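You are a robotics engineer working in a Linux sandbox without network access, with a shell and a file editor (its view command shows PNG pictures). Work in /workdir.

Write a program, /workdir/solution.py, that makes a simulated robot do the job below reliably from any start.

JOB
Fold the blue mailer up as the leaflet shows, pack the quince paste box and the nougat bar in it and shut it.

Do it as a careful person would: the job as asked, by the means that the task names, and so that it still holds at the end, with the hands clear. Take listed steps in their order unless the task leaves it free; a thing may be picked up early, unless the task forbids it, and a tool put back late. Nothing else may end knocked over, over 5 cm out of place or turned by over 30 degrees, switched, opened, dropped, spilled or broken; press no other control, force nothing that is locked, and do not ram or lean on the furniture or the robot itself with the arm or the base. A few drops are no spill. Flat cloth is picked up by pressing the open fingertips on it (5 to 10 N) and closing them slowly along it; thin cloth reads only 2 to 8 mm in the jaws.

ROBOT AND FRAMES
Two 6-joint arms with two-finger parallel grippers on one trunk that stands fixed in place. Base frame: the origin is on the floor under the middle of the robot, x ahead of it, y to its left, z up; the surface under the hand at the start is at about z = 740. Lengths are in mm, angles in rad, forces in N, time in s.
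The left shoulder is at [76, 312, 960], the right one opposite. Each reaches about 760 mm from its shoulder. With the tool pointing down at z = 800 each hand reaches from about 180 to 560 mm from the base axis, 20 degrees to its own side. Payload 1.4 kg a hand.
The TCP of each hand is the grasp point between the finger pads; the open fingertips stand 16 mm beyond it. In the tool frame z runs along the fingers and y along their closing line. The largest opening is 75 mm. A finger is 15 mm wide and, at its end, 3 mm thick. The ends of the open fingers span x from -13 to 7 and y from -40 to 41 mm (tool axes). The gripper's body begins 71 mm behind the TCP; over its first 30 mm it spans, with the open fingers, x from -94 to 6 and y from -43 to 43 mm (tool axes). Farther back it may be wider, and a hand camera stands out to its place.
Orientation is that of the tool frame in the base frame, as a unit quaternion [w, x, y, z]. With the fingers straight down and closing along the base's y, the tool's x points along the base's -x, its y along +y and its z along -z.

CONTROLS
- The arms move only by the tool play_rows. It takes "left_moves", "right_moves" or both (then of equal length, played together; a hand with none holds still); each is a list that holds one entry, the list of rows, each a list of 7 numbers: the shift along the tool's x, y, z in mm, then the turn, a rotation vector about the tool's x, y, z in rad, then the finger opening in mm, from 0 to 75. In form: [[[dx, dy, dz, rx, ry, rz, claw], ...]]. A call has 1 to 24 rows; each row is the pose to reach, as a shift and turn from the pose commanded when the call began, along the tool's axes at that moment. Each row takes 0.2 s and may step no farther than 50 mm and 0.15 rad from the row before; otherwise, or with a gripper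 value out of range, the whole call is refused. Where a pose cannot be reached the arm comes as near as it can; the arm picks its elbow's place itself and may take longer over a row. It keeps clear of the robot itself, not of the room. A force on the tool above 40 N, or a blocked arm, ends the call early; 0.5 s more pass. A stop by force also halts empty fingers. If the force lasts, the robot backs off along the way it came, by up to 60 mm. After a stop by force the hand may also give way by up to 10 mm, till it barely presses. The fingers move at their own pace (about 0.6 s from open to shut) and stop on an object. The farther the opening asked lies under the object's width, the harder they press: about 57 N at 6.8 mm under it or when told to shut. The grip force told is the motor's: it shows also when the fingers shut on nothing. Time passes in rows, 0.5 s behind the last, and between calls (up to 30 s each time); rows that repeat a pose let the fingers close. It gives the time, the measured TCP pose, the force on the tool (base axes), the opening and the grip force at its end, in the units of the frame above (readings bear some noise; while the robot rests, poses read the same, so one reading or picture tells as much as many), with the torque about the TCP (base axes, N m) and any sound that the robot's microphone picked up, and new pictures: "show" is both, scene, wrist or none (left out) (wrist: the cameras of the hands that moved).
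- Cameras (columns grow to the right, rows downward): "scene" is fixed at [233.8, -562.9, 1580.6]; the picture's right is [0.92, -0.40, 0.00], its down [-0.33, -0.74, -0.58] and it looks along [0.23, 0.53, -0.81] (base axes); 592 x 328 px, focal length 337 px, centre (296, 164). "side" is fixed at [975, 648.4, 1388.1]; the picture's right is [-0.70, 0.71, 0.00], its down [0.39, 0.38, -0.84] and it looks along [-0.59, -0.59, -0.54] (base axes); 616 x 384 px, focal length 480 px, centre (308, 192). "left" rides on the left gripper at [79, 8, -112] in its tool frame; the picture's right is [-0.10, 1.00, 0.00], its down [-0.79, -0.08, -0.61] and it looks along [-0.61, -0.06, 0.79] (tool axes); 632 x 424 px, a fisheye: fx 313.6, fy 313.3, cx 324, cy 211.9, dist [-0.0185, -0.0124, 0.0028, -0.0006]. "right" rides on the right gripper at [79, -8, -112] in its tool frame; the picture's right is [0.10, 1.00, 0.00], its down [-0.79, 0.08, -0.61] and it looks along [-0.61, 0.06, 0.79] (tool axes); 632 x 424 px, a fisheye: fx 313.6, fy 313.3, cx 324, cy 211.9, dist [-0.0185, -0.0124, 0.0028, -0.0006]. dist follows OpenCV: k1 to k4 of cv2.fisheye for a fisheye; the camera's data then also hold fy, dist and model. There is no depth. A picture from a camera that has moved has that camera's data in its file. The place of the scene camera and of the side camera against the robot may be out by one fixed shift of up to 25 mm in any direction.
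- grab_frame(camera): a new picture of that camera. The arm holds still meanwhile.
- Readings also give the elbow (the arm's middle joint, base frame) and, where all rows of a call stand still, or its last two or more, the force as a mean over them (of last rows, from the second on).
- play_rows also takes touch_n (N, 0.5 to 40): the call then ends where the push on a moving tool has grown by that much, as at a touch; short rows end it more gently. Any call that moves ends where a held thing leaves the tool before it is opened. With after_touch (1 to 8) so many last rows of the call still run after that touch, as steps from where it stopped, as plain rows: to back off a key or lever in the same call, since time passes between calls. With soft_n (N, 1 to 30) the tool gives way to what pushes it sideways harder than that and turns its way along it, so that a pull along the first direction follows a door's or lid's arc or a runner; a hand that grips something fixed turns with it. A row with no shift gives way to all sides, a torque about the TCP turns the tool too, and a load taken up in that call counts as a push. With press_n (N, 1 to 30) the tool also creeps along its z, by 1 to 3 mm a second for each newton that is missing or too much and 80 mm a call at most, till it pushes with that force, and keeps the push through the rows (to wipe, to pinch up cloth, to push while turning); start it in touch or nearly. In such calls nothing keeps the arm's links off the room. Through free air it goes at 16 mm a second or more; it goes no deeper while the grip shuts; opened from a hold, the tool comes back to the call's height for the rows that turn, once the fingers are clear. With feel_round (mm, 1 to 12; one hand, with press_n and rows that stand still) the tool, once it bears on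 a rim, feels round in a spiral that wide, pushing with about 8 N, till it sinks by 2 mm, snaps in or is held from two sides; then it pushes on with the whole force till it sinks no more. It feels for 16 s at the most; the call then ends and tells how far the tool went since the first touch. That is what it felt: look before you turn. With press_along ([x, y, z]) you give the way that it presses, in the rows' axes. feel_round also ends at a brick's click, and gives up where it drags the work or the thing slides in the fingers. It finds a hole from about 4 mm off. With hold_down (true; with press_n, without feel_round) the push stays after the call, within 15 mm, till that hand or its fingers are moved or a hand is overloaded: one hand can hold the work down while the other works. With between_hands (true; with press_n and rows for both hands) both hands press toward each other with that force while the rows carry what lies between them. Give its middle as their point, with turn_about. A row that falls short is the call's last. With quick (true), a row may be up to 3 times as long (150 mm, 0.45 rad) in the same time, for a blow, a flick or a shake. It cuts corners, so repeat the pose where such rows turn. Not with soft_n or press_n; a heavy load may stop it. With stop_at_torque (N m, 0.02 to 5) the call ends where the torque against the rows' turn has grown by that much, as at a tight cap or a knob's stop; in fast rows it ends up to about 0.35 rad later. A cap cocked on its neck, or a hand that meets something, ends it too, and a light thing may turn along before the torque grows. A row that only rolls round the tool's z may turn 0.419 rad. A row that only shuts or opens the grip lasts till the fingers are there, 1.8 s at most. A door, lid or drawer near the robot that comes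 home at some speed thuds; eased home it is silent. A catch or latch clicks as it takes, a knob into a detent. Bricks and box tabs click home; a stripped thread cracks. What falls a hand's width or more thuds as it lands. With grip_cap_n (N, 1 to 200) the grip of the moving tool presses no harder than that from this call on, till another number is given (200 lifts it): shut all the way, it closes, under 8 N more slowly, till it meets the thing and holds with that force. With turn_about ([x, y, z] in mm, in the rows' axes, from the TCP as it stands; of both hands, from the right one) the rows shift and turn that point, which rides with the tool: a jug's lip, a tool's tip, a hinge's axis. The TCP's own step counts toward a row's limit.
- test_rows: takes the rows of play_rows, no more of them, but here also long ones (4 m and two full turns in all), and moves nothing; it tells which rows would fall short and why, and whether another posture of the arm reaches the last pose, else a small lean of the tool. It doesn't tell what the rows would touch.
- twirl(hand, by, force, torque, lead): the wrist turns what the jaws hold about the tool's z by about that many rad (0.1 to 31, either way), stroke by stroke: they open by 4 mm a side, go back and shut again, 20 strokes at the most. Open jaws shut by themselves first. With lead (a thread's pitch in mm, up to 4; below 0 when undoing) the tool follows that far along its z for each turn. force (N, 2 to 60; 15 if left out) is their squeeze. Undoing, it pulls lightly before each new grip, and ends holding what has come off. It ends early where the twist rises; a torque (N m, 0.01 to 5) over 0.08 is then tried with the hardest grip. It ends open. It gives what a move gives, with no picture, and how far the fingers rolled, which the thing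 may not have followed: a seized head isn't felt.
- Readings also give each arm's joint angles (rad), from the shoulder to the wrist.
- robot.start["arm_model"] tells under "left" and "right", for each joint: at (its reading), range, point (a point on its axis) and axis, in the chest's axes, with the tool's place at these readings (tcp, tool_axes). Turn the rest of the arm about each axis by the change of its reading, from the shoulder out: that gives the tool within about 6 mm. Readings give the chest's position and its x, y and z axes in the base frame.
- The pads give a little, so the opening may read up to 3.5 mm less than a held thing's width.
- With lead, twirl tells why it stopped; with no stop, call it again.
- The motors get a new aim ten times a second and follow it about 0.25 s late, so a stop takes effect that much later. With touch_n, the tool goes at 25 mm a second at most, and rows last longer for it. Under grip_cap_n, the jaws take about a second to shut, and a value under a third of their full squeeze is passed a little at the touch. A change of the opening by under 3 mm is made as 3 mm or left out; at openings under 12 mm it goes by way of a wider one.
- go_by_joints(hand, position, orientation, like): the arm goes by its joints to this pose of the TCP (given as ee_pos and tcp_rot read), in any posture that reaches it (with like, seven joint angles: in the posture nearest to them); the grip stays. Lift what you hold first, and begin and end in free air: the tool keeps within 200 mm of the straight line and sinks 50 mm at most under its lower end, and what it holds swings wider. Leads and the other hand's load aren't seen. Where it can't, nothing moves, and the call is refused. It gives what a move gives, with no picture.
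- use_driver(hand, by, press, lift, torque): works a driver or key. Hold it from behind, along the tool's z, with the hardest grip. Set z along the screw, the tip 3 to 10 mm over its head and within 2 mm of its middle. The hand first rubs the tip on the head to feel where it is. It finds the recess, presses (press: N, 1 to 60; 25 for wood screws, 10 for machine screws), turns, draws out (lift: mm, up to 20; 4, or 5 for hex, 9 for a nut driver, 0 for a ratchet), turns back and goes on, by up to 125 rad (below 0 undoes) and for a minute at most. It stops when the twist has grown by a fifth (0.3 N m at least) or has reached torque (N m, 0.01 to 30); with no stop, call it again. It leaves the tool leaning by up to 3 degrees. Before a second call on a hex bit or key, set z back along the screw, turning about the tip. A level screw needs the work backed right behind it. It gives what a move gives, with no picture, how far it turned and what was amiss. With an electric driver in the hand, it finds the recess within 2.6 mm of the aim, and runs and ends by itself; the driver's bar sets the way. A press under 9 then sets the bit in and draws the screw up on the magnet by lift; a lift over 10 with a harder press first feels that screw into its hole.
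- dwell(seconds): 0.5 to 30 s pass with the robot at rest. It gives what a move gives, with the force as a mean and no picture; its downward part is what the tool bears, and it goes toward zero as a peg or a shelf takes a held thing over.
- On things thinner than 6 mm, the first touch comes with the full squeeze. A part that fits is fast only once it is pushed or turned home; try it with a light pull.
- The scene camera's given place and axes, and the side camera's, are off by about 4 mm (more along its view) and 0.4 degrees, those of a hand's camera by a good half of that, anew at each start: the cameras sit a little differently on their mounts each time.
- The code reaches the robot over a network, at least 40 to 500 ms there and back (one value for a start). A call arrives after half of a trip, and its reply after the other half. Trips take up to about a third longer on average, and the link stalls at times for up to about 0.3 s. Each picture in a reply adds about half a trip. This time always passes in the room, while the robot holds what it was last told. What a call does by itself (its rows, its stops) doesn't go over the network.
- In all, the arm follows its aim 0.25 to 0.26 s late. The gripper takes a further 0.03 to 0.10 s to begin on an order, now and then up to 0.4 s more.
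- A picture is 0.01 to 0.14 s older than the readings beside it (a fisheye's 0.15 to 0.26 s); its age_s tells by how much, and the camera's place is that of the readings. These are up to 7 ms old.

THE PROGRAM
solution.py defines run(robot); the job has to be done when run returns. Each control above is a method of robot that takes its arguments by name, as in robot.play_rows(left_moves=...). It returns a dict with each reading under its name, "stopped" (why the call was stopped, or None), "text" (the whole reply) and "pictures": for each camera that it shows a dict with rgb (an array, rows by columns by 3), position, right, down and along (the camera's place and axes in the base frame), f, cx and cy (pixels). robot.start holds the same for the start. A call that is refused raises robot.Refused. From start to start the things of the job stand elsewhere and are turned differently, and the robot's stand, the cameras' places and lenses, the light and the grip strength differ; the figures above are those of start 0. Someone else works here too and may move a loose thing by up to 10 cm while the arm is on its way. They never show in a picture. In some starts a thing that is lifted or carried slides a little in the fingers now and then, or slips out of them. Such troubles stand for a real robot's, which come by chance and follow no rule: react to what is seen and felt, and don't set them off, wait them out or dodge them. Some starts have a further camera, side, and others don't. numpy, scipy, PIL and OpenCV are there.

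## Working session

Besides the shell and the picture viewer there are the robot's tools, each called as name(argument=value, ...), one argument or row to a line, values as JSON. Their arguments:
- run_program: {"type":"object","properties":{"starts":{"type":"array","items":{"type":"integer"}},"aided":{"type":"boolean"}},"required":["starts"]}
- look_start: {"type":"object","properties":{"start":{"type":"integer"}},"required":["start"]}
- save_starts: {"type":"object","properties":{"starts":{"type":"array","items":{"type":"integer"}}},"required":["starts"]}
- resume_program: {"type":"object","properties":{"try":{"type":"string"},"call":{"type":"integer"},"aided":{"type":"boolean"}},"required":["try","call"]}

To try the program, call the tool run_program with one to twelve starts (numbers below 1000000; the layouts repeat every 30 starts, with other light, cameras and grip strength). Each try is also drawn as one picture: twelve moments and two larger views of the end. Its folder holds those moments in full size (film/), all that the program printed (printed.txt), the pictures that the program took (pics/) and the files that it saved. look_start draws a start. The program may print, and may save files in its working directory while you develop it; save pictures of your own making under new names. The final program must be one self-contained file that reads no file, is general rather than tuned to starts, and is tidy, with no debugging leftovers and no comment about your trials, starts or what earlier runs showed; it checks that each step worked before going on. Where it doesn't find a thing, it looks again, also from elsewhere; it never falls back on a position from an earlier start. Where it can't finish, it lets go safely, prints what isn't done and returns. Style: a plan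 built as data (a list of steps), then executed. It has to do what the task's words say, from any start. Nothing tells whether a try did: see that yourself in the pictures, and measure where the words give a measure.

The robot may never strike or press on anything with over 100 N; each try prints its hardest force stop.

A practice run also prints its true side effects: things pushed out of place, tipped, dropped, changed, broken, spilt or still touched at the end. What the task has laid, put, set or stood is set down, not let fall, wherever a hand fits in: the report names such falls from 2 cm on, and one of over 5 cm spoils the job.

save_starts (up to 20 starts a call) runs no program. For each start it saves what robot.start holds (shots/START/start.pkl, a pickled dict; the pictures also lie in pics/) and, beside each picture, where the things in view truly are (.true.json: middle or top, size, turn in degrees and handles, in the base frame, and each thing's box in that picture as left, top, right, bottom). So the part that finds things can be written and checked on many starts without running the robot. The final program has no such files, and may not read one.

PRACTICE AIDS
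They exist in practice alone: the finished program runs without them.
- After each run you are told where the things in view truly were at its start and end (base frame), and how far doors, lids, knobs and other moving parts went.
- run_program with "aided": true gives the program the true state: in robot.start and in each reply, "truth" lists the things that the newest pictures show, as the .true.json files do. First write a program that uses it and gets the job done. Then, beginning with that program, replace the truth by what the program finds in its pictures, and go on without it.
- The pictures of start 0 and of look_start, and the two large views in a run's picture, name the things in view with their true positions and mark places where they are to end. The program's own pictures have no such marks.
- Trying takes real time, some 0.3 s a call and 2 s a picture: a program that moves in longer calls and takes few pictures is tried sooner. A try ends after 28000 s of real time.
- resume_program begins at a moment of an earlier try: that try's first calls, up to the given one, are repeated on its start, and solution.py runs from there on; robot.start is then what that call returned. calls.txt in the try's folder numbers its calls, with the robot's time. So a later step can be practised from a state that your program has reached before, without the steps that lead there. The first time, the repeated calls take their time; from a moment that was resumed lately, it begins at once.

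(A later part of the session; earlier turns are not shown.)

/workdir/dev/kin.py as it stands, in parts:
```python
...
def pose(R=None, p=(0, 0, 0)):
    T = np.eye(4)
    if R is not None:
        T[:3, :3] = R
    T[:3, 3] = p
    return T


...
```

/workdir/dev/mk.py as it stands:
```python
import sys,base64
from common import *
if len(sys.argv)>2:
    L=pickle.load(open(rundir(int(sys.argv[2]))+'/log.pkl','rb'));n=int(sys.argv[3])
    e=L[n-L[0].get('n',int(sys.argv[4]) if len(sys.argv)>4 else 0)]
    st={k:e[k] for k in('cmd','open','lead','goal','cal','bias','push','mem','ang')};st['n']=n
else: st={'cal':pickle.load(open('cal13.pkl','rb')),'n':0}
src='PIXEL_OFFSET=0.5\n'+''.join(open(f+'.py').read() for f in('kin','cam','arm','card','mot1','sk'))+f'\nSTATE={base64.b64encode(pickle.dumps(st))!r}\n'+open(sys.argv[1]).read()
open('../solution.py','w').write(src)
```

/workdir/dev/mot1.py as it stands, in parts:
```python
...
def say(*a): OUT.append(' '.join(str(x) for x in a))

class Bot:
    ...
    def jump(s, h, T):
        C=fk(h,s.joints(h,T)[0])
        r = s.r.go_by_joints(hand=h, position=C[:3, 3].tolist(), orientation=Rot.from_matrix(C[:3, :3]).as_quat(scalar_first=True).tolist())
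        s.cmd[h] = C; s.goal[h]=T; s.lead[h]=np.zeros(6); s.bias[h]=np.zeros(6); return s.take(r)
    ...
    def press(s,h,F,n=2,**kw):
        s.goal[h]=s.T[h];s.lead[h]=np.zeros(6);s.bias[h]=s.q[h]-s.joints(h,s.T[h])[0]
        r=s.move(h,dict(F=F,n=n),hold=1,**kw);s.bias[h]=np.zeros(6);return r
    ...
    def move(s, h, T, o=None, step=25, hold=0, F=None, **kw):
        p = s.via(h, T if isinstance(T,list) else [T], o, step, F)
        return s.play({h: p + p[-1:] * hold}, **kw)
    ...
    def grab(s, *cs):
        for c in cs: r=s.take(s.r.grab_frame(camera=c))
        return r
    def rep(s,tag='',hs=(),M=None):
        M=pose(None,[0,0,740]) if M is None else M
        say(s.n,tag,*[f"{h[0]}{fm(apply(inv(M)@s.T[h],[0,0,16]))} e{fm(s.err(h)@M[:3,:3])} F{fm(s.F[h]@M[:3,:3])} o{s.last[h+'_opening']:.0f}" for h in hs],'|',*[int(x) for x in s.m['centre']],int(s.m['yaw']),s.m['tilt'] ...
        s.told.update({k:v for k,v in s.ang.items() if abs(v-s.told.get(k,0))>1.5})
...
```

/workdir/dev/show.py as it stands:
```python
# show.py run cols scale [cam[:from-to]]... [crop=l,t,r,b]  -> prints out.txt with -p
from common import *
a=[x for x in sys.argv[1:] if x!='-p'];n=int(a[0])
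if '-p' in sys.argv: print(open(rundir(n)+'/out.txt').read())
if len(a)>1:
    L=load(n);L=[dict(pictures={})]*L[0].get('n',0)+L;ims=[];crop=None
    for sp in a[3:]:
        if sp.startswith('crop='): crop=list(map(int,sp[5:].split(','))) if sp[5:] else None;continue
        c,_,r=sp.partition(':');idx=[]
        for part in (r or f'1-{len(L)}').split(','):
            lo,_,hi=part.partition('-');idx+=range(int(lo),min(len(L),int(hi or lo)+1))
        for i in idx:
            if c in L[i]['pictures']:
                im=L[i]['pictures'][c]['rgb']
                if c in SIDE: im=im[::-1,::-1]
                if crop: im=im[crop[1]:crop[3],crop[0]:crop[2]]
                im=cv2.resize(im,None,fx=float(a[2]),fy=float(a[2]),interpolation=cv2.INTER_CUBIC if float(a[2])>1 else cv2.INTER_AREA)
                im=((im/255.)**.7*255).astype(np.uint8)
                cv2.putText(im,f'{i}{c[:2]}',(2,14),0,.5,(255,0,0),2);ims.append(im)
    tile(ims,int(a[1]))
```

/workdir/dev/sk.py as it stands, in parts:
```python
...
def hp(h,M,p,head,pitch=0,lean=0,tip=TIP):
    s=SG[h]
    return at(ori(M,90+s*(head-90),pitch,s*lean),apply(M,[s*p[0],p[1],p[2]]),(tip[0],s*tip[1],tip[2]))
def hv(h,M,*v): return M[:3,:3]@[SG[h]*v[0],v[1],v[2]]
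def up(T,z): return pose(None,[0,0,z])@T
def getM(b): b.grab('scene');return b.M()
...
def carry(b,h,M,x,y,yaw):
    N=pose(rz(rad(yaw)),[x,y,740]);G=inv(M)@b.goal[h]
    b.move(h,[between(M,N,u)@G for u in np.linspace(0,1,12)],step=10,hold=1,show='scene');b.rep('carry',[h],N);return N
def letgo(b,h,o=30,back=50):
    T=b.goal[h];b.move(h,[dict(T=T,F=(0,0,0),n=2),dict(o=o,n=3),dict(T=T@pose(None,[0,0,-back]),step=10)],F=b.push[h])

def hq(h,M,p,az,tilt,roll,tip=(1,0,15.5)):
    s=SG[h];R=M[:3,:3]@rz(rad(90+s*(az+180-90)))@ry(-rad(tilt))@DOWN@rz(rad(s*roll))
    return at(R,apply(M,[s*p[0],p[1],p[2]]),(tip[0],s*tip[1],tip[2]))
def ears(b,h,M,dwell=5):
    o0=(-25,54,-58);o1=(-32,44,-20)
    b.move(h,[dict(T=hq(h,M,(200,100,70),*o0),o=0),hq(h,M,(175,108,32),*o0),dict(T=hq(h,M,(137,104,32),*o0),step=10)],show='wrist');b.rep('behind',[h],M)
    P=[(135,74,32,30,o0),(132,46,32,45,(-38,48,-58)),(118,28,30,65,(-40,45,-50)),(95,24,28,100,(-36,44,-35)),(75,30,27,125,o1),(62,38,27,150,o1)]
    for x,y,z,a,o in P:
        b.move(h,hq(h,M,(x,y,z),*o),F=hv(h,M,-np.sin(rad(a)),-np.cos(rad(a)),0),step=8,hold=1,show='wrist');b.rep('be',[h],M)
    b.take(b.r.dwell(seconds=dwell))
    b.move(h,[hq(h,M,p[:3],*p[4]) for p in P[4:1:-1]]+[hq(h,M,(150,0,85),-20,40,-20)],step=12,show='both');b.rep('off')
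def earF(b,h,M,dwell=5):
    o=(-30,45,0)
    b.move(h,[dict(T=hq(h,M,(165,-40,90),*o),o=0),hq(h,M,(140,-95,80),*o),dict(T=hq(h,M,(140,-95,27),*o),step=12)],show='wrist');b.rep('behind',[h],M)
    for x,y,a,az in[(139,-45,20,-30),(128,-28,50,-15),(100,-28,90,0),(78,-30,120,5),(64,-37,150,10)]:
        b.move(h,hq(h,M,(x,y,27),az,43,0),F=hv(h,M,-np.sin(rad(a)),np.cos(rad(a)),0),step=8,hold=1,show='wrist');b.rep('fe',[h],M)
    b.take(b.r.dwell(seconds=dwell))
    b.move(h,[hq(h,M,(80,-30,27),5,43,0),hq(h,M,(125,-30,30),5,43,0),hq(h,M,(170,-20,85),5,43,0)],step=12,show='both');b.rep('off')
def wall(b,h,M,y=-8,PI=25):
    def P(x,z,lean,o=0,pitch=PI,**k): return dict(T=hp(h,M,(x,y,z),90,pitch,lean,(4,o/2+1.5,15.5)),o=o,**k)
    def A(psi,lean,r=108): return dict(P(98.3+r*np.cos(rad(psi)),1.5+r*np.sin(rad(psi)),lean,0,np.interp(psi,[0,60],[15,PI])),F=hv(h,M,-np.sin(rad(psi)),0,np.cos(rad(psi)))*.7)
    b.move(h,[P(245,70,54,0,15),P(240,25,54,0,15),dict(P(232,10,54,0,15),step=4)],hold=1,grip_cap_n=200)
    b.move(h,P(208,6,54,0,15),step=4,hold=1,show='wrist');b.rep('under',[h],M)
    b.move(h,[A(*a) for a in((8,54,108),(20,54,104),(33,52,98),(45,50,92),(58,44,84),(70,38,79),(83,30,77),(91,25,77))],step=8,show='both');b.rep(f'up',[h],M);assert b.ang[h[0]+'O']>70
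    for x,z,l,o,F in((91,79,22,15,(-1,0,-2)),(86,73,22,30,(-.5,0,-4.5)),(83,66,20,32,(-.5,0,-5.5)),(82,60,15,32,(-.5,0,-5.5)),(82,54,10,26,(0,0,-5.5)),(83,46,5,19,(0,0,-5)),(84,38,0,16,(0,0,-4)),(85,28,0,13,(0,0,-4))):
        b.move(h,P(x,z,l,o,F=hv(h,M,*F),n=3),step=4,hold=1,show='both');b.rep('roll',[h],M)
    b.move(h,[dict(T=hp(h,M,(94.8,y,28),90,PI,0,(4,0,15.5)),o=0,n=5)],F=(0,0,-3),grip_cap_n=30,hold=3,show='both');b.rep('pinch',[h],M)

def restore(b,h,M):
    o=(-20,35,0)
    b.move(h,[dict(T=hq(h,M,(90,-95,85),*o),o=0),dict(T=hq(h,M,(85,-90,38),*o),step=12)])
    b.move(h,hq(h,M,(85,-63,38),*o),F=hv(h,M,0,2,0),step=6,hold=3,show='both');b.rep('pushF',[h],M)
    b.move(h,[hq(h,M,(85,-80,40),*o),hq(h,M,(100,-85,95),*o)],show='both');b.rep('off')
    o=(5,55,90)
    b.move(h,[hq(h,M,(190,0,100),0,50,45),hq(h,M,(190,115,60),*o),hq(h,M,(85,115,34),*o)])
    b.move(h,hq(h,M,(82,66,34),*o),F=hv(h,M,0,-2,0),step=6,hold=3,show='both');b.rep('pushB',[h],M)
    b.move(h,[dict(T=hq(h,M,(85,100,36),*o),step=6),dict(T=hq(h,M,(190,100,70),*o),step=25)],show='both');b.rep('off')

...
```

```bash
cd /workdir/dev; cat > e15.py <<'E'
def exp(b):
    h='right';M=getM(b)
    def P(x,y,z,o,pitch,**k): return dict(T=hp(h,M,(x,y,z),90,pitch,0,(4,0,15.5)),o=o,**k)
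    b.move(h,[P(92,0,32,22,33,n=3),P(92,24,26,22,50,n=3)],step=6,hold=2,show='both');b.rep('pitch',[h],M)
    b.move(h,[P(94.8,24,26,0,50,n=5)],grip_cap_n=14,hold=3,show='both');b.rep('pinch',[h],M);say(b.last['right_finger_force'])
    for N in (8,16,22,28):
        b.press(h,(0,0,-N),show='wrist');b.rep(f'press {N}',[h],M)
    b.press(h,(0,0,-1));b.rep('ease',[h],M)
    b.move(h,[dict(o=30,n=5)],hold=1,show='both');b.rep('open',[h],M)
    b.move(h,up(b.goal[h],70));b.grab('scene',h);b.rep('off')
E
python3 mk.py e15.py 41 191
```

```text
(no output)
```

resume_program(
  try="041_start13",
  call=191,
  aided=true,
)

```text
start 13: the program ran to its end; ended at 705 s after 7 calls; force stops 0; side effects: pk box front is still touched; pk box right side is still touched; pk box right inner is still touched; picture: runs/042_start13/film.png
truly, at the start (base frame, mm): blue mailer middle [440.0, -37.0, 741.0], turned -93.0 degrees; quince paste box middle [431.0, 290.0, 749.0], turned 40.0 degrees; blue mailer inside top [444.0, -37.0, 743.0], turned -93.0 degrees; nougat bar middle [467.0, -312.0, 748.0], turned 39.0 degrees; blue mailer left front ear middle [357.0, 89.0, 741.0], turned to -0.0 degrees (shut 90.0, open 0.0); blue mailer left wall top middle [449.0, 128.0, 741.0], turned to 0.0 degrees (shut 90.0, open 0.0); blue mailer left outer wall middle [447.0, 93.0, 741.0], turned to -0.0 degrees (shut 90.0, open 0.0); blue mailer left inner wall middle [451.0, 162.0, 741.0], turned to 0.0 degrees (shut 90.0, open 0.0); blue mailer front wall middle [350.0, -32.0, 741.0], turned to 0.0 degrees (shut 90.0, open 0.0); blue mailer left back ear middle [535.0, 79.0, 741.0], turned to 0.0 degrees (shut 90.0, open 0.0); blue mailer right front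 ear middle [344.0, -153.0, 741.0], turned to -0.0 degrees (shut 90.0, open 0.0); blue mailer back wall middle [530.0, -42.0, 741.0], turned to -0.0 degrees (shut 90.0, open 0.0); blue mailer right outer wall middle [433.0, -167.0, 741.0], turned to -0.0 degrees (shut 90.0, open 0.0); blue mailer left lid wing middle [626.0, 63.0, 741.0], turned to 0.0 degrees (shut 90.0, open 0.0); blue mailer right inner wall middle [429.0, -236.0, 741.0], turned to 0.0 degrees (shut 90.0, open 0.0); blue mailer right wall top middle [431.0, -201.0, 741.0], turned to 0.0 degrees (shut 90.0, open 0.0)
truly, at the end (base frame, mm): blue mailer middle [406.0, 16.0, 742.0], turned -90.0 degrees; quince paste box middle [396.0, 433.0, 749.0], turned 0.0 degrees; blue mailer inside top [410.0, 16.0, 743.0], turned -90.0 degrees; nougat bar middle [467.0, -312.0, 748.0], turned 39.0 degrees; blue mailer right inner wall middle [406.0, -70.0, 775.0], turned to 86.6 degrees (shut 90.0, open 0.0); blue mailer right outer wall middle [406.0, -83.0, 773.0], turned to 89.4 degrees (shut 90.0, open 0.0); blue mailer right wall top middle [406.0, -80.0, 805.0], turned to 80.9 degrees (shut 90.0, open 0.0); blue mailer right front ear middle [371.0, -80.0, 773.0], turned to 89.5 degrees (shut 90.0, open 0.0); blue mailer right back ear middle [443.0, -80.0, 774.0], turned to 89.4 degrees (shut 90.0, open 0.0); blue mailer left front ear middle [338.0, 136.0, 772.0], turned to -15.2 degrees (shut 90.0, open 0.0); blue mailer front wall middle [345.0, 15.0, 773.0], turned to 86.2 degrees (shut 90.0, open 0.0); blue mailer left outer wall middle [406.0, 146.0, 743.0], turned to 0.7 degrees (shut 90.0, open 0.0); blue mailer back wall middle [469.0, 16.0, 773.0], turned to 83.5 degrees (shut 90.0, open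 0.0); blue mailer right lid wing middle [481.0, -95.0, 862.0], turned to -7.5 degrees (shut 90.0, open 0.0); blue mailer left wall top middle [406.0, 181.0, 744.0], turned to 0.5 degrees (shut 90.0, open 0.0); blue mailer left back ear middle [469.0, 137.0, 772.0], turned to -1.2 degrees (shut 90.0, open 0.0)
truly, parts that move: blue mailer left front ear turns from 90 (shut) to 0 (open) degrees: -0 at the start, -15.2 to -0 on the way, -15.2 at the end; blue mailer left wall top turns from 90 (shut) to 0 (open) degrees: 0 at the start, 0 to 0.5 on the way, 0.5 at the end; blue mailer left outer wall turns from 90 (shut) to 0 (open) degrees: -0 at the start, -0 to 0.7 on the way, 0.7 at the end; blue mailer left inner wall turns from 90 (shut) to 0 (open) degrees: 0 at the start, 0 to 0 on the way, 0 at the end; blue mailer front wall turns from 90 (shut) to 0 (open) degrees: 0 at the start, 0 to 88.4 on the way, 86.2 at the end; blue mailer left back ear turns from 90 (shut) to 0 (open) degrees: 0 at the start, -1.2 to 0 on the way, -1.2 at the end; blue mailer right front ear turns from 90 (shut) to 0 (open) degrees: -0 at the start, -0 to 90.9 on the way, 89.5 at the end; blue mailer back wall turns from 90 (shut) to 0 (open) degrees: -0 at the start, -0 to 84.2 on the way, 83.5 at the end
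```

```bash
cd /workdir/dev; python3 show.py -1 3 0.8 right -p
```

```text
193 pitch r(88,21,27) e(-4,-6,-2) F(0,-2,4) o22 | 406 15 742 -90 0 lfe-15 lI19 F86 rfe89 B84 rO89 rI74 rT90 rbe90 rW-8
194 pinch r(89,22,27) e(-6,-5,-2) F(-1,-2,2) o19 | 406 16 742 -90 0 rI83 rT84
9.0
195 press 8 r(89,20,26) e(0,-1,0) F(0,1,8) o19 | 406 16 742 -90 0
196 press 16 r(90,18,24) e(2,-2,-2) F(2,0,15) o19 | 406 16 742 -90 0 rI86 rT81
197 press 22 r(94,16,22) e(3,-2,-2) F(1,1,19) o19 | 406 16 742 -90 0
RuntimeError: 198 right row 3 (row 3: the arm would meet the robot's body; short by 13.0 mm and 0.052 rad) [358, 504, 316, 327, 307, 269]
```

```bash
cd /workdir/dev; cat > e15.py <<'E'
def exp(b):
    h='right';M=getM(b)
    def P(x,y,z,o,pitch,**k): return dict(T=hp(h,M,(x,y,z),90,pitch,0,(4,0,15.5)),o=o,**k)
    b.move(h,[P(94.8,-2,28,0,25,n=4)],grip_cap_n=200,hold=1,show='wrist');b.rep('pinch',[h],M)
    b.press('left',(0,0,-1));letgo(b,'left',30,60);b.move('left',pose(None,[0,100,30])@b.goal['left'])
    b.move(h,[dict(o=17,n=2),P(94.8,0,32,17,33,n=3),P(94.8,26,24,17,50,n=3)],step=6,hold=2,show='both');b.rep('pitch',[h],M)
    b.move(h,[P(94.8,26,24,0,50,n=5)],grip_cap_n=14,hold=3,show='both');b.rep('pinch',[h],M);say(b.last['right_finger_force'])
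    for N in (8,16,22,28):
        b.press(h,(0,0,-N),show='wrist');b.rep(f'press {N}',[h],M)
    b.press(h,(0,0,-1));b.rep('ease',[h],M)
    b.move(h,[dict(o=30,n=5)],hold=1,show='both');b.rep('open',[h],M)
    b.move(h,up(b.goal[h],70));b.grab('scene',h);b.rep('off')
E
python3 mk.py e15.py 41 191
```

```text
(no output)
```

resume_program(
  try="041_start13",
  call=191,
  aided=true,
)

```text
start 13: the program ran to its end; ended at 720 s after 16 calls; force stops 0; side effects: none; picture: runs/043_start13/film.png
truly, at the start (base frame, mm): blue mailer middle [440.0, -37.0, 741.0], turned -93.0 degrees; quince paste box middle [431.0, 290.0, 749.0], turned 40.0 degrees; blue mailer inside top [444.0, -37.0, 743.0], turned -93.0 degrees; nougat bar middle [467.0, -312.0, 748.0], turned 39.0 degrees; blue mailer left front ear middle [357.0, 89.0, 741.0], turned to -0.0 degrees (shut 90.0, open 0.0); blue mailer left wall top middle [449.0, 128.0, 741.0], turned to 0.0 degrees (shut 90.0, open 0.0); blue mailer left outer wall middle [447.0, 93.0, 741.0], turned to -0.0 degrees (shut 90.0, open 0.0); blue mailer left inner wall middle [451.0, 162.0, 741.0], turned to 0.0 degrees (shut 90.0, open 0.0); blue mailer front wall middle [350.0, -32.0, 741.0], turned to 0.0 degrees (shut 90.0, open 0.0); blue mailer left back ear middle [535.0, 79.0, 741.0], turned to 0.0 degrees (shut 90.0, open 0.0); blue mailer right front ear middle [344.0, -153.0, 741.0], turned to -0.0 degrees (shut 90.0, open 0.0); blue mailer back wall middle [530.0, -42.0, 741.0], turned to -0.0 degrees (shut 90.0, open 0.0); blue mailer right outer wall middle [433.0, -167.0, 741.0], turned to -0.0 degrees (shut 90.0, open 0.0); blue mailer left lid wing middle [626.0,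 63.0, 741.0], turned to 0.0 degrees (shut 90.0, open 0.0); blue mailer right inner wall middle [429.0, -236.0, 741.0], turned to 0.0 degrees (shut 90.0, open 0.0); blue mailer right wall top middle [431.0, -201.0, 741.0], turned to 0.0 degrees (shut 90.0, open 0.0)
truly, at the end (base frame, mm): blue mailer middle [396.0, 4.0, 741.0], turned -90.0 degrees; quince paste box middle [396.0, 433.0, 749.0], turned 0.0 degrees; blue mailer inside top [400.0, 4.0, 743.0], turned -90.0 degrees; nougat bar middle [467.0, -312.0, 748.0], turned 39.0 degrees; blue mailer right wall top middle [397.0, -92.0, 805.0], turned to 82.2 degrees (shut 90.0, open 0.0); blue mailer right inner wall middle [397.0, -88.0, 774.0], turned to 97.1 degrees (shut 90.0, open 0.0); blue mailer right outer wall middle [397.0, -95.0, 773.0], turned to 89.6 degrees (shut 90.0, open 0.0); blue mailer right lid wing middle [463.0, -106.0, 862.0], turned to -7.5 degrees (shut 90.0, open 0.0); blue mailer right back ear middle [431.0, -91.0, 773.0], turned to 89.5 degrees (shut 90.0, open 0.0); blue mailer right front ear middle [363.0, -92.0, 772.0], turned to 89.5 degrees (shut 90.0, open 0.0); blue mailer lid middle [459.0, 4.0, 862.0], turned to 0.9 degrees (shut 90.0, open 0.0); blue mailer back wall middle [457.0, 4.0, 773.0], turned to 87.7 degrees (shut 90.0, open 0.0); blue mailer front wall middle [337.0, 4.0, 773.0], turned to 88.9 degrees (shut 90.0, open 0.0); blue mailer left inner wall middle [396.0, 201.0, 753.0], turned to 19.2 degrees (shut 90.0, open 0.0); blue mailer left front ear middle [330.0, 124.0, 772.0], turned to -15.1 degrees (shut 90.0, open 0.0); blue mailer left lid wing middle [460.0, 114.0, 863.0], turned to -1.2 degrees (shut 90.0, open 0.0)
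truly, parts that move: blue mailer left front ear turns from 90 (shut) to 0 (open) degrees: -0 at the start, -15.2 to -0 on the way, -15.1 at the end; blue mailer left wall top turns from 90 (shut) to 0 (open) degrees: 0 at the start, 0 to 0.5 on the way, 0.5 at the end; blue mailer left outer wall turns from 90 (shut) to 0 (open) degrees: -0 at the start, -0 to 0.7 on the way, 0.2 at the end; blue mailer left inner wall turns from 90 (shut) to 0 (open) degrees: 0 at the start, 0 to 19.4 on the way, 19.2 at the end; blue mailer front wall turns from 90 (shut) to 0 (open) degrees: 0 at the start, 0 to 88.9 on the way, 88.9 at the end; blue mailer left back ear turns from 90 (shut) to 0 (open) degrees: 0 at the start, -1.2 to 0 on the way, -1.2 at the end; blue mailer right front ear turns from 90 (shut) to 0 (open) degrees: -0 at the start, -0 to 90.9 on the way, 89.5 at the end; blue mailer back wall turns from 90 (shut) to 0 (open) degrees: -0 at the start, -0 to 87.7 on the way, 87.7 at the end
```

```bash
cd /workdir/dev; python3 show.py -1 3 0.8 right scene -p
```

```text
193 pinch r(95,4,32) e(0,2,2) F(0,-1,-2) o9 | 397 14 742 -91 0 lfe-15 lI19 F88 rfe90 B83 rO90 rI107 rT73 rbe90 rW-8
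197 pitch r(97,25,23) e(2,-4,-4) F(0,0,1) o18 | 398 12 741 -91 0 rI109 rT70
198 pinch r(97,26,24) e(2,-3,-3) F(0,0,1) o9 | 398 12 742 -91 0 rI110
10.8
199 press 8 r(98,26,23) e(1,0,-1) F(0,1,6) o9 | 398 12 741 -91 0
200 press 16 r(100,23,21) e(1,-2,-2) F(-1,1,13) o9 | 398 12 741 -91 0 rI108 rT72
201 press 22 r(104,21,16) e(5,-2,-4) F(0,2,19) o9 | 398 12 741 -91 0 rI103 rT77
SOUND 202 click, click
202 press 28 r(106,19,12) e(2,-2,-5) F(-1,2,25) o9 | 398 12 742 -91 0 B87 rI99 rT82
203 ease r(98,26,20) e(-9,7,9) F(-1,-1,6) o9 | 398 12 741 -91 0
204 open r(98,26,20) e(-9,7,9) F(-1,1,1) o30 | 397 4 741 -90 0 rI97
207 off | 396 4 741 -90 0
```

View /workdir/dev/m.png

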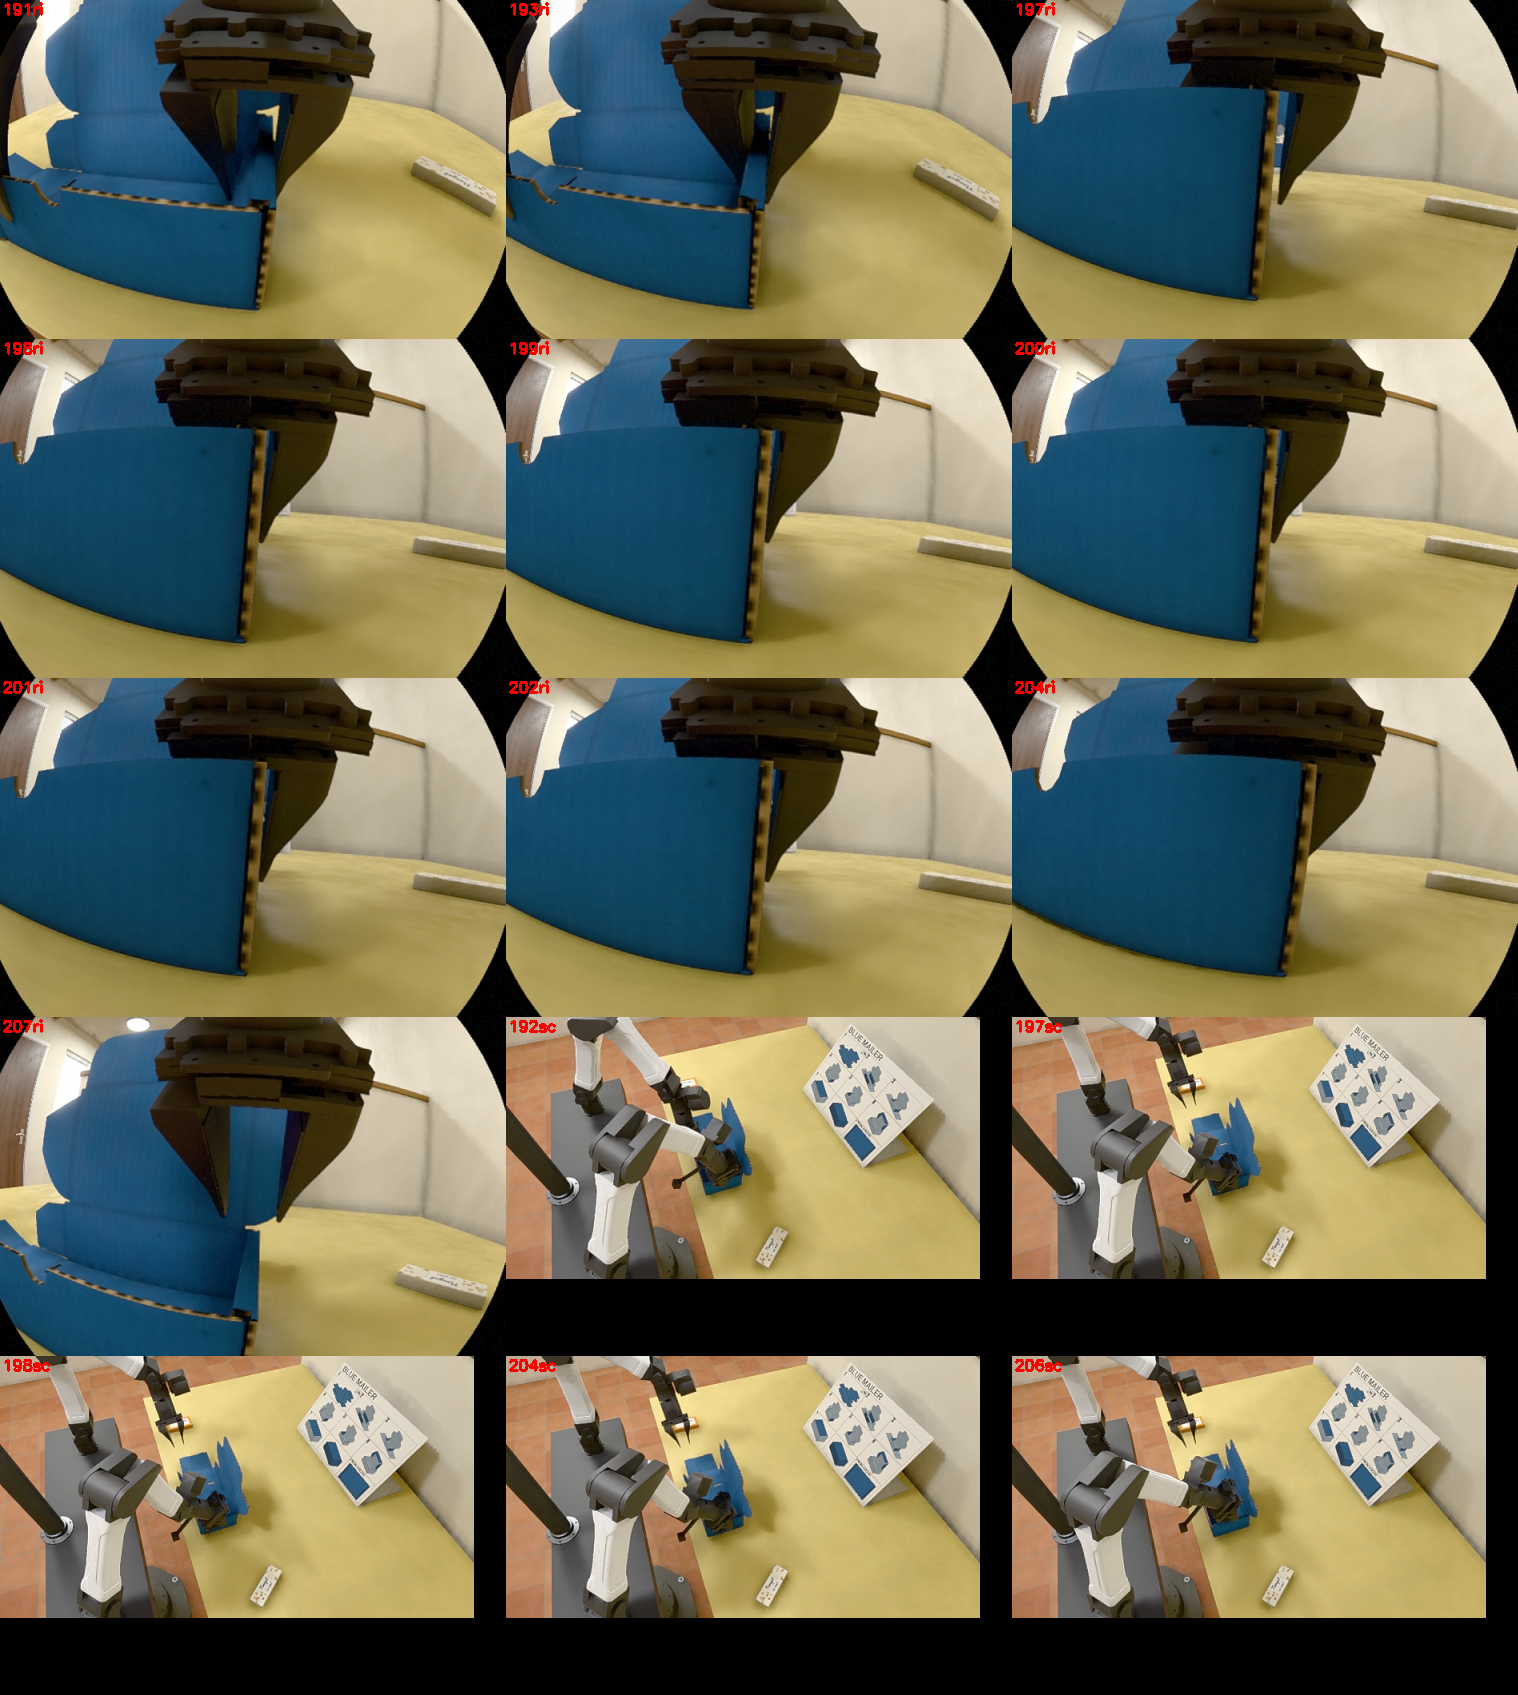

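```bash
cd /workdir/dev
python3 - <<'E'
s=open('sk.py').read()
a=s.index(",(83,46,5,19,(0,0,-5))");b=s.index("def restore(b,h,M)")
s=s[:a]+""",(82,47,5,22,(0,0,-3))):
        b.move(h,P(x,z,l,o,F=hv(h,M,*F),n=3),step=4,hold=1,show='wrist');b.rep('roll',[h],M)
    b.move(h,[P(80,28,0,22,n=3)],step=4,hold=2,show='wrist');b.rep('deep',[h],M)
    b.move(h,[dict(T=onW(h,M,y,30,PI),o=0,n=5)],hold=2,show='wrist');b.rep('pinch',[h],M)
    for N in (8,16,22,28):
        r=b.press(h,(0,0,-N),show='wrist',grip_cap_n=14);b.rep(f'press {N} {b.last[h+"_finger_force"]}',[h],M)
        if 'click' in r['text']: break
    b.move(h,[dict(T=onW(h,M,y,25,PI),n=4)],hold=1,show='wrist');b.rep('ease',[h],M)
def onW(h,M,y=0,z=30,pitch=25): return hp(h,M,(94.8,y,z),90,pitch,0,(4,0,15.5))
def gripW(b,h,M,y=0,z=30,pitch=25,N=8):
    b.move(h,[dict(T=onW(h,M,y-25,95,pitch),o=40),dict(T=onW(h,M,y,z,pitch),step=12)],hold=1,grip_cap_n=200)
    b.move(h,[dict(o=0,n=4),dict(F=(0,0,-N),n=3)]);b.rep('gripW',[h],M)
"""+s[b:]
open('sk.py','w').write(s)
E
cat > e15.py <<'E'
def exp(b):
    b.jump('right',b.goal['right']);b.jump('left',b.goal['left']);M=getM(b)
    gripW(b,'right',M,N=3);M=carry(b,'right',M,400,-10,-89);b.move('right',dict(F=(0,0,-10),n=3),F=(0,0,-3))
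    h='left'
    b.move(h,hq(h,M,(230,0,130),-30,45,-20))
    ears(b,h,getM(b),12);earF(b,h,getM(b),12)
    M=getM(b);wall(b,h,M)
    b.move(h,[dict(o=40,n=3),onW(h,M,-30,110)]);b.grab('scene',h);b.rep('off')
E
python3 mk.py e15.py 43 207
```

```text
(no output)
```

resume_program(
  try="043_start13",
  call=207,
  aided=true,
)

```text
start 13: the program ran to its end; ended at 828 s after 48 calls; force stops 0; side effects: pk box right side is still touched; pk box right inner is still touched; picture: runs/044_start13/film.png
truly, at the start (base frame, mm): blue mailer middle [440.0, -37.0, 741.0], turned -93.0 degrees; quince paste box middle [431.0, 290.0, 749.0], turned 40.0 degrees; blue mailer inside top [444.0, -37.0, 743.0], turned -93.0 degrees; nougat bar middle [467.0, -312.0, 748.0], turned 39.0 degrees; blue mailer left front ear middle [357.0, 89.0, 741.0], turned to -0.0 degrees (shut 90.0, open 0.0); blue mailer left wall top middle [449.0, 128.0, 741.0], turned to 0.0 degrees (shut 90.0, open 0.0); blue mailer left outer wall middle [447.0, 93.0, 741.0], turned to -0.0 degrees (shut 90.0, open 0.0); blue mailer left inner wall middle [451.0, 162.0, 741.0], turned to 0.0 degrees (shut 90.0, open 0.0); blue mailer front wall middle [350.0, -32.0, 741.0], turned to 0.0 degrees (shut 90.0, open 0.0); blue mailer left back ear middle [535.0, 79.0, 741.0], turned to 0.0 degrees (shut 90.0, open 0.0); blue mailer right front ear middle [344.0, -153.0, 741.0], turned to -0.0 degrees (shut 90.0, open 0.0); blue mailer back wall middle [530.0, -42.0, 741.0], turned to -0.0 degrees (shut 90.0, open 0.0); blue mailer right outer wall middle [433.0, -167.0, 741.0], turned to -0.0 degrees (shut 90.0, open 0.0); blue mailer left lid wing middle [626.0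, 63.0, 741.0], turned to 0.0 degrees (shut 90.0, open 0.0); blue mailer right inner wall middle [429.0, -236.0, 741.0], turned to 0.0 degrees (shut 90.0, open 0.0); blue mailer right wall top middle [431.0, -201.0, 741.0], turned to 0.0 degrees (shut 90.0, open 0.0)
truly, at the end (base frame, mm): blue mailer middle [397.0, -10.0, 742.0], turned -88.0 degrees; quince paste box middle [396.0, 433.0, 749.0], turned 0.0 degrees; blue mailer inside top [401.0, -10.0, 743.0], turned -88.0 degrees; nougat bar middle [467.0, -312.0, 748.0], turned 39.0 degrees; blue mailer right inner wall middle [400.0, -102.0, 774.0], turned to 98.2 degrees (shut 90.0, open 0.0); blue mailer right outer wall middle [400.0, -108.0, 773.0], turned to 89.7 degrees (shut 90.0, open 0.0); blue mailer right wall top middle [400.0, -105.0, 805.0], turned to 82.2 degrees (shut 90.0, open 0.0); blue mailer right front ear middle [367.0, -106.0, 772.0], turned to 89.5 degrees (shut 90.0, open 0.0); blue mailer left inner wall middle [394.0, 100.0, 812.0], turned to 45.3 degrees (shut 90.0, open 0.0); blue mailer left wall top middle [393.0, 128.0, 794.0], turned to 54.9 degrees (shut 90.0, open 0.0); blue mailer left lid wing middle [454.0, 103.0, 863.0], turned to -1.2 degrees (shut 90.0, open 0.0); blue mailer left front ear middle [361.0, 85.0, 772.0], turned to 89.1 degrees (shut 90.0, open 0.0); blue mailer right lid wing middle [464.0, -118.0, 863.0], turned to -7.6 degrees (shut 90.0, open 0.0); blue mailer left outer wall middle [393.0, 109.0, 766.0], turned to 50.6 degrees (shut 90.0, open 0.0); blue mailer front wall middle [338.0, -12.0, 773.0], turned to 89.0 degrees (shut 90.0, open 0.0); blue mailer back wall middle [457.0, -8.0, 773.0], turned to 88.9 degrees (shut 90.0, open 0.0)
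truly, parts that move: blue mailer left front ear turns from 90 (shut) to 0 (open) degrees: -0 at the start, -15.2 to 157.6 on the way, 89.1 at the end; blue mailer left wall top turns from 90 (shut) to 0 (open) degrees: 0 at the start, 0 to 98.4 on the way, 54.9 at the end; blue mailer left outer wall turns from 90 (shut) to 0 (open) degrees: -0 at the start, -0 to 90.5 on the way, 50.6 at the end; blue mailer left inner wall turns from 90 (shut) to 0 (open) degrees: 0 at the start, 0 to 78.5 on the way, 45.3 at the end; blue mailer front wall turns from 90 (shut) to 0 (open) degrees: 0 at the start, 0 to 89 on the way, 89 at the end; blue mailer left back ear turns from 90 (shut) to 0 (open) degrees: 0 at the start, -1.2 to 159.4 on the way, 89.2 at the end; blue mailer right front ear turns from 90 (shut) to 0 (open) degrees: -0 at the start, -0 to 90.9 on the way, 89.5 at the end; blue mailer back wall turns from 90 (shut) to 0 (open) degrees: -0 at the start, -0 to 88.9 on the way, 88.9 at the end
```

```bash
cd /workdir/dev; python3 show.py -1 5 0.5 left -p
```

```text
212 gripW r(94,4,29) e(-1,0,-2) F(0,-1,2) o9 | 397 5 742 -90 0 lfe-15 lI19 F89 rfe90 B88 rO90 rI98 rT82 rbe90 rW-8
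213 carry r(93,2,30) e(-1,-2,-2) F(-1,1,0) o9 | 398 -8 741 -89 0
217 behind l(-134,98,29) e(2,-5,-3) F(-1,1,0) o0 | 398 -8 742 -89 0
218 be l(-135,72,32) e(-1,-2,0) F(0,2,0) o0 | 397 -9 741 -88 0 lbe19
219 be l(-129,45,35) e(2,-1,3) F(-2,2,0) o0 | 397 -9 741 -88 0 lbe50
220 be l(-114,30,34) e(3,2,4) F(-1,1,-2) o0 | 397 -9 741 -88 0 lbe74
221 be l(-93,24,27) e(0,0,-1) F(-1,-1,1) o0 | 397 -9 742 -88 0 lbe101
222 be l(-73,31,28) e(1,0,1) F(-1,-1,1) o0 | 397 -9 742 -88 0 lbe137
223 be l(-59,40,28) e(2,2,1) F(-1,-1,0) o0 | 397 -9 742 -88 0 lbe159
225 off | 398 -9 742 -88 0 lbe95
227 behind l(-143,-104,20) e(-4,-10,-7) F(0,1,1) o0 | 397 -9 742 -88 0
228 fe l(-138,-45,26) e(1,-1,-1) F(-1,-3,1) o0 | 398 -9 742 -88 0 lfe26
229 fe l(-127,-24,27) e(0,4,0) F(-1,-1,0) o0 | 398 -9 742 -88 0 lfe56
230 fe l(-100,-27,27) e(-1,1,-1) F(-2,-1,0) o0 | 398 -9 742 -88 0 lfe90
231 fe l(-78,-29,26) e(-1,1,-1) F(-1,-1,0) o0 | 398 -9 742 -88 0 lfe129
232 fe l(-65,-40,24) e(-2,-3,-3) F(-1,-1,1) o0 | 398 -9 742 -88 0 lfe157
234 off | 397 -9 742 -88 0 lfe94
238 under l(-210,-11,3) e(-1,-7,-3) F(-2,-1,1) o0 | 397 -9 742 -88 0
239 up l(-94,-1,83) e(5,3,4) F(-2,-2,2) o0 | 397 -9 741 -88 0 lT5 lO90 lI26
240 roll l(-100,-1,78) e(-1,3,1) F(-3,-1,4) o15 | 397 -9 741 -88 0 lT8 lI30
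241 roll l(-102,-2,70) e(0,3,2) F(-2,0,9) o30 | 397 -9 741 -88 0 lT23 lI44
242 roll l(-99,-1,63) e(1,3,2) F(-2,-1,7) o33 | 397 -10 741 -88 0 lT61 lI39
243 roll l(-94,-2,56) e(5,2,0) F(0,0,4) o33 | 397 -10 741 -88 0 lT82 lI37
244 roll l(-90,-3,52) e(6,1,-1) F(0,-1,4) o26 | 397 -10 741 -88 0 lT92 lO88 lI40 lbe93
245 roll l(-90,-2,50) e(5,2,3) F(-1,-1,5) o20 | 397 -9 741 -88 0 lfe89 lT98 lI45 lbe89
246 deep l(-89,0,38) e(4,5,8) F(-1,-1,4) o20 | 397 -9 741 -88 0 lI60
247 pinch l(-90,1,40) e(5,5,9) F(-1,1,2) o16 | 397 -10 743 -88 1 lT88 lI76
248 press 8 17.2 l(-91,0,38) e(-1,-1,-2) F(0,1,4) o17 | 397 -10 741 -88 0
249 press 16 16.5 l(-93,-1,37) e(-2,-1,-1) F(0,0,15) o17 | 397 -10 741 -88 0
250 press 22 16.5 l(-93,-4,35) e(-1,-3,-2) F(1,0,19) o17 | 397 -10 741 -88 0
251 press 28 16.0 l(-95,-7,31) e(-1,-3,-4) F(0,1,25) o16 | 397 -10 741 -88 0
252 ease l(-91,0,37) e(4,4,11) F(-1,-2,11) o16 | 397 -10 741 -88 0 lI78
255 off | 397 -10 742 -88 0 lT55 lO51 lI45
```

```bash
cd /workdir/dev; cat > e15.py <<'E'
def exp(b):
    h='left';M=getM(b);y=-8;PI=25
    def P(x,z,lean,o=0,pitch=PI,**k): return dict(T=hp(h,M,(x,y,z),90,pitch,lean,(4,o/2+1.5,15.5)),o=o,**k)
    for x,z,l,o,F in((91,79,22,15,(-1,0,-2)),(86,73,22,30,(-.5,0,-4.5)),(81,66,20,34,(-1,0,-5)),(72,60,15,38,(-2,0,-3.5)),(66,50,10,38,(-1.5,0,-3)),(65,40,5,36,(-1,0,-3)),(66,28,0,34,(0,0,-2)),(66,15,0,34,(0,0,-1))):
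        b.move(h,P(x,z,l,o,F=hv(h,M,*F),n=3),step=4,hold=1,show='wrist');b.rep('roll',[h],M)
    b.move(h,[dict(T=onW(h,M,y,17,PI),o=9,n=5),dict(o=0)],hold=2,show='wrist');b.rep('pinch',[h],M)
    for N in (8,16,22,28):
        r=b.press(h,(0,0,-N),show='wrist',grip_cap_n=14);b.rep(f'press {N} {b.last[h+"_finger_force"]}',[h],M)
        if 'click' in r['text']: break
    b.move(h,[dict(T=onW(h,M,y,20,PI),n=4)],hold=1,show='wrist');b.rep('ease',[h],M)
    b.move(h,[dict(o=40,n=3),onW(h,M,-30,110)]);b.grab('scene',h);b.rep('off')
E
python3 mk.py e15.py 44 239
```

```text
(no output)
```

resume_program(
  try="044_start13",
  call=239,
  aided=true,
)

```text
start 13: the program ran to its end; ended at 828 s after 17 calls; force stops 0; side effects: pk box right side is still touched; pk box right inner is still touched; picture: runs/045_start13/film.png
truly, at the start (base frame, mm): blue mailer middle [440.0, -37.0, 741.0], turned -93.0 degrees; quince paste box middle [431.0, 290.0, 749.0], turned 40.0 degrees; blue mailer inside top [444.0, -37.0, 743.0], turned -93.0 degrees; nougat bar middle [467.0, -312.0, 748.0], turned 39.0 degrees; blue mailer left front ear middle [357.0, 89.0, 741.0], turned to -0.0 degrees (shut 90.0, open 0.0); blue mailer left wall top middle [449.0, 128.0, 741.0], turned to 0.0 degrees (shut 90.0, open 0.0); blue mailer left outer wall middle [447.0, 93.0, 741.0], turned to -0.0 degrees (shut 90.0, open 0.0); blue mailer left inner wall middle [451.0, 162.0, 741.0], turned to 0.0 degrees (shut 90.0, open 0.0); blue mailer front wall middle [350.0, -32.0, 741.0], turned to 0.0 degrees (shut 90.0, open 0.0); blue mailer left back ear middle [535.0, 79.0, 741.0], turned to 0.0 degrees (shut 90.0, open 0.0); blue mailer right front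 ear middle [344.0, -153.0, 741.0], turned to -0.0 degrees (shut 90.0, open 0.0); blue mailer back wall middle [530.0, -42.0, 741.0], turned to -0.0 degrees (shut 90.0, open 0.0); blue mailer right outer wall middle [433.0, -167.0, 741.0], turned to -0.0 degrees (shut 90.0, open 0.0); blue mailer left lid wing middle [626.0, 63.0, 741.0], turned to 0.0 degrees (shut 90.0, open 0.0); blue mailer right inner wall middle [429.0, -236.0, 741.0], turned to 0.0 degrees (shut 90.0, open 0.0); blue mailer right wall top middle [431.0, -201.0, 741.0], turned to 0.0 degrees (shut 90.0, open 0.0)
truly, at the end (base frame, mm): blue mailer middle [397.0, -11.0, 741.0], turned -88.0 degrees; quince paste box middle [396.0, 433.0, 749.0], turned 0.0 degrees; blue mailer inside top [401.0, -11.0, 743.0], turned -88.0 degrees; nougat bar middle [467.0, -312.0, 748.0], turned 39.0 degrees; blue mailer right inner wall middle [400.0, -103.0, 774.0], turned to 98.2 degrees (shut 90.0, open 0.0); blue mailer right outer wall middle [400.0, -110.0, 773.0], turned to 89.9 degrees (shut 90.0, open 0.0); blue mailer right wall top middle [400.0, -106.0, 805.0], turned to 82.2 degrees (shut 90.0, open 0.0); blue mailer right front ear middle [367.0, -107.0, 772.0], turned to 89.6 degrees (shut 90.0, open 0.0); blue mailer left wall top middle [394.0, 84.0, 805.0], turned to 80.9 degrees (shut 90.0, open 0.0); blue mailer left lid wing middle [455.0, 101.0, 863.0], turned to -1.2 degrees (shut 90.0, open 0.0); blue mailer left front ear middle [361.0, 83.0, 772.0], turned to 89.5 degrees (shut 90.0, open 0.0); blue mailer left inner wall middle [394.0, 80.0, 775.0], turned to 98.3 degrees (shut 90.0, open 0.0); blue mailer left outer wall middle [394.0, 87.0, 773.0], turned to 89.6 degrees (shut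 90.0, open 0.0); blue mailer right lid wing middle [464.0, -120.0, 863.0], turned to -7.6 degrees (shut 90.0, open 0.0); blue mailer front wall middle [338.0, -13.0, 773.0], turned to 88.8 degrees (shut 90.0, open 0.0); blue mailer back wall middle [457.0, -10.0, 773.0], turned to 88.8 degrees (shut 90.0, open 0.0)
truly, parts that move: blue mailer left front ear turns from 90 (shut) to 0 (open) degrees: -0 at the start, -15.1 to 157.6 on the way, 89.5 at the end; blue mailer left wall top turns from 90 (shut) to 0 (open) degrees: 0 at the start, 0 to 99.1 on the way, 80.9 at the end; blue mailer left outer wall turns from 90 (shut) to 0 (open) degrees: -0 at the start, -0 to 90.5 on the way, 89.6 at the end; blue mailer left inner wall turns from 90 (shut) to 0 (open) degrees: 0 at the start, 0 to 105.3 on the way, 98.3 at the end; blue mailer front wall turns from 90 (shut) to 0 (open) degrees: 0 at the start, 0 to 89 on the way, 88.8 at the end; blue mailer left back ear turns from 90 (shut) to 0 (open) degrees: 0 at the start, -1.2 to 159.4 on the way, 89.5 at the end; blue mailer right front ear turns from 90 (shut) to 0 (open) degrees: -0 at the start, -0 to 89.6 on the way, 89.6 at the end; blue mailer back wall turns from 90 (shut) to 0 (open) degrees: -0 at the start, -0 to 88.9 on the way, 88.8 at the end
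```

```bash
cd /workdir/dev; python3 show.py -1 5 0.5 left -p
```

```text
241 roll l(-101,-1,78) e(-1,3,1) F(-3,-2,4) o15 | 397 -9 741 -88 0 lfe94 lT8 lO90 lI30 F89 lbe95 rfe90 B89 rO90 rI98 rT82 rbe90 rW-8
242 roll l(-102,-2,70) e(0,2,2) F(-2,-1,8) o30 | 397 -9 741 -88 0 lT24 lI44
243 roll l(-99,-1,62) e(0,3,1) F(-3,-1,6) o34 | 397 -10 741 -88 0 lT66 lI38
244 roll l(-84,-3,58) e(8,1,2) F(-3,0,2) o38 | 397 -10 741 -88 0 lT68
245 roll l(-80,-3,49) e(7,1,2) F(-2,-2,3) o38 | 397 -10 741 -88 0 lT79 lI40
246 roll l(-81,-3,39) e(4,1,-1) F(-2,-1,3) o35 | 397 -10 741 -88 0 lT94
247 roll l(-82,-3,30) e(3,2,1) F(-2,-1,3) o32 | 397 -10 741 -88 0 lT99 lI48
248 roll l(-82,-2,19) e(2,3,2) F(0,0,4) o32 | 397 -10 741 -88 0 lI55 lbe93
249 pinch l(-93,-1,19) e(2,3,1) F(2,1,-1) o9 | 397 -11 741 -88 0 lfe90 lT75 lI105 lbe90
250 press 8 18.2 l(-93,-2,19) e(0,-1,0) F(1,2,8) o9 | 397 -11 741 -88 0
251 press 16 18.0 l(-92,-4,18) e(1,-2,-1) F(0,0,14) o9 | 397 -11 741 -88 0
SOUND 252 click, click
252 press 22 16.0 l(-94,-7,15) e(-2,-3,-3) F(0,0,21) o9 | 397 -11 741 -88 0 lT81 lI99
253 ease l(-93,-1,19) e(2,3,-2) F(2,1,-2) o9 | 397 -11 742 -88 0
256 off | 397 -11 741 -88 0
```

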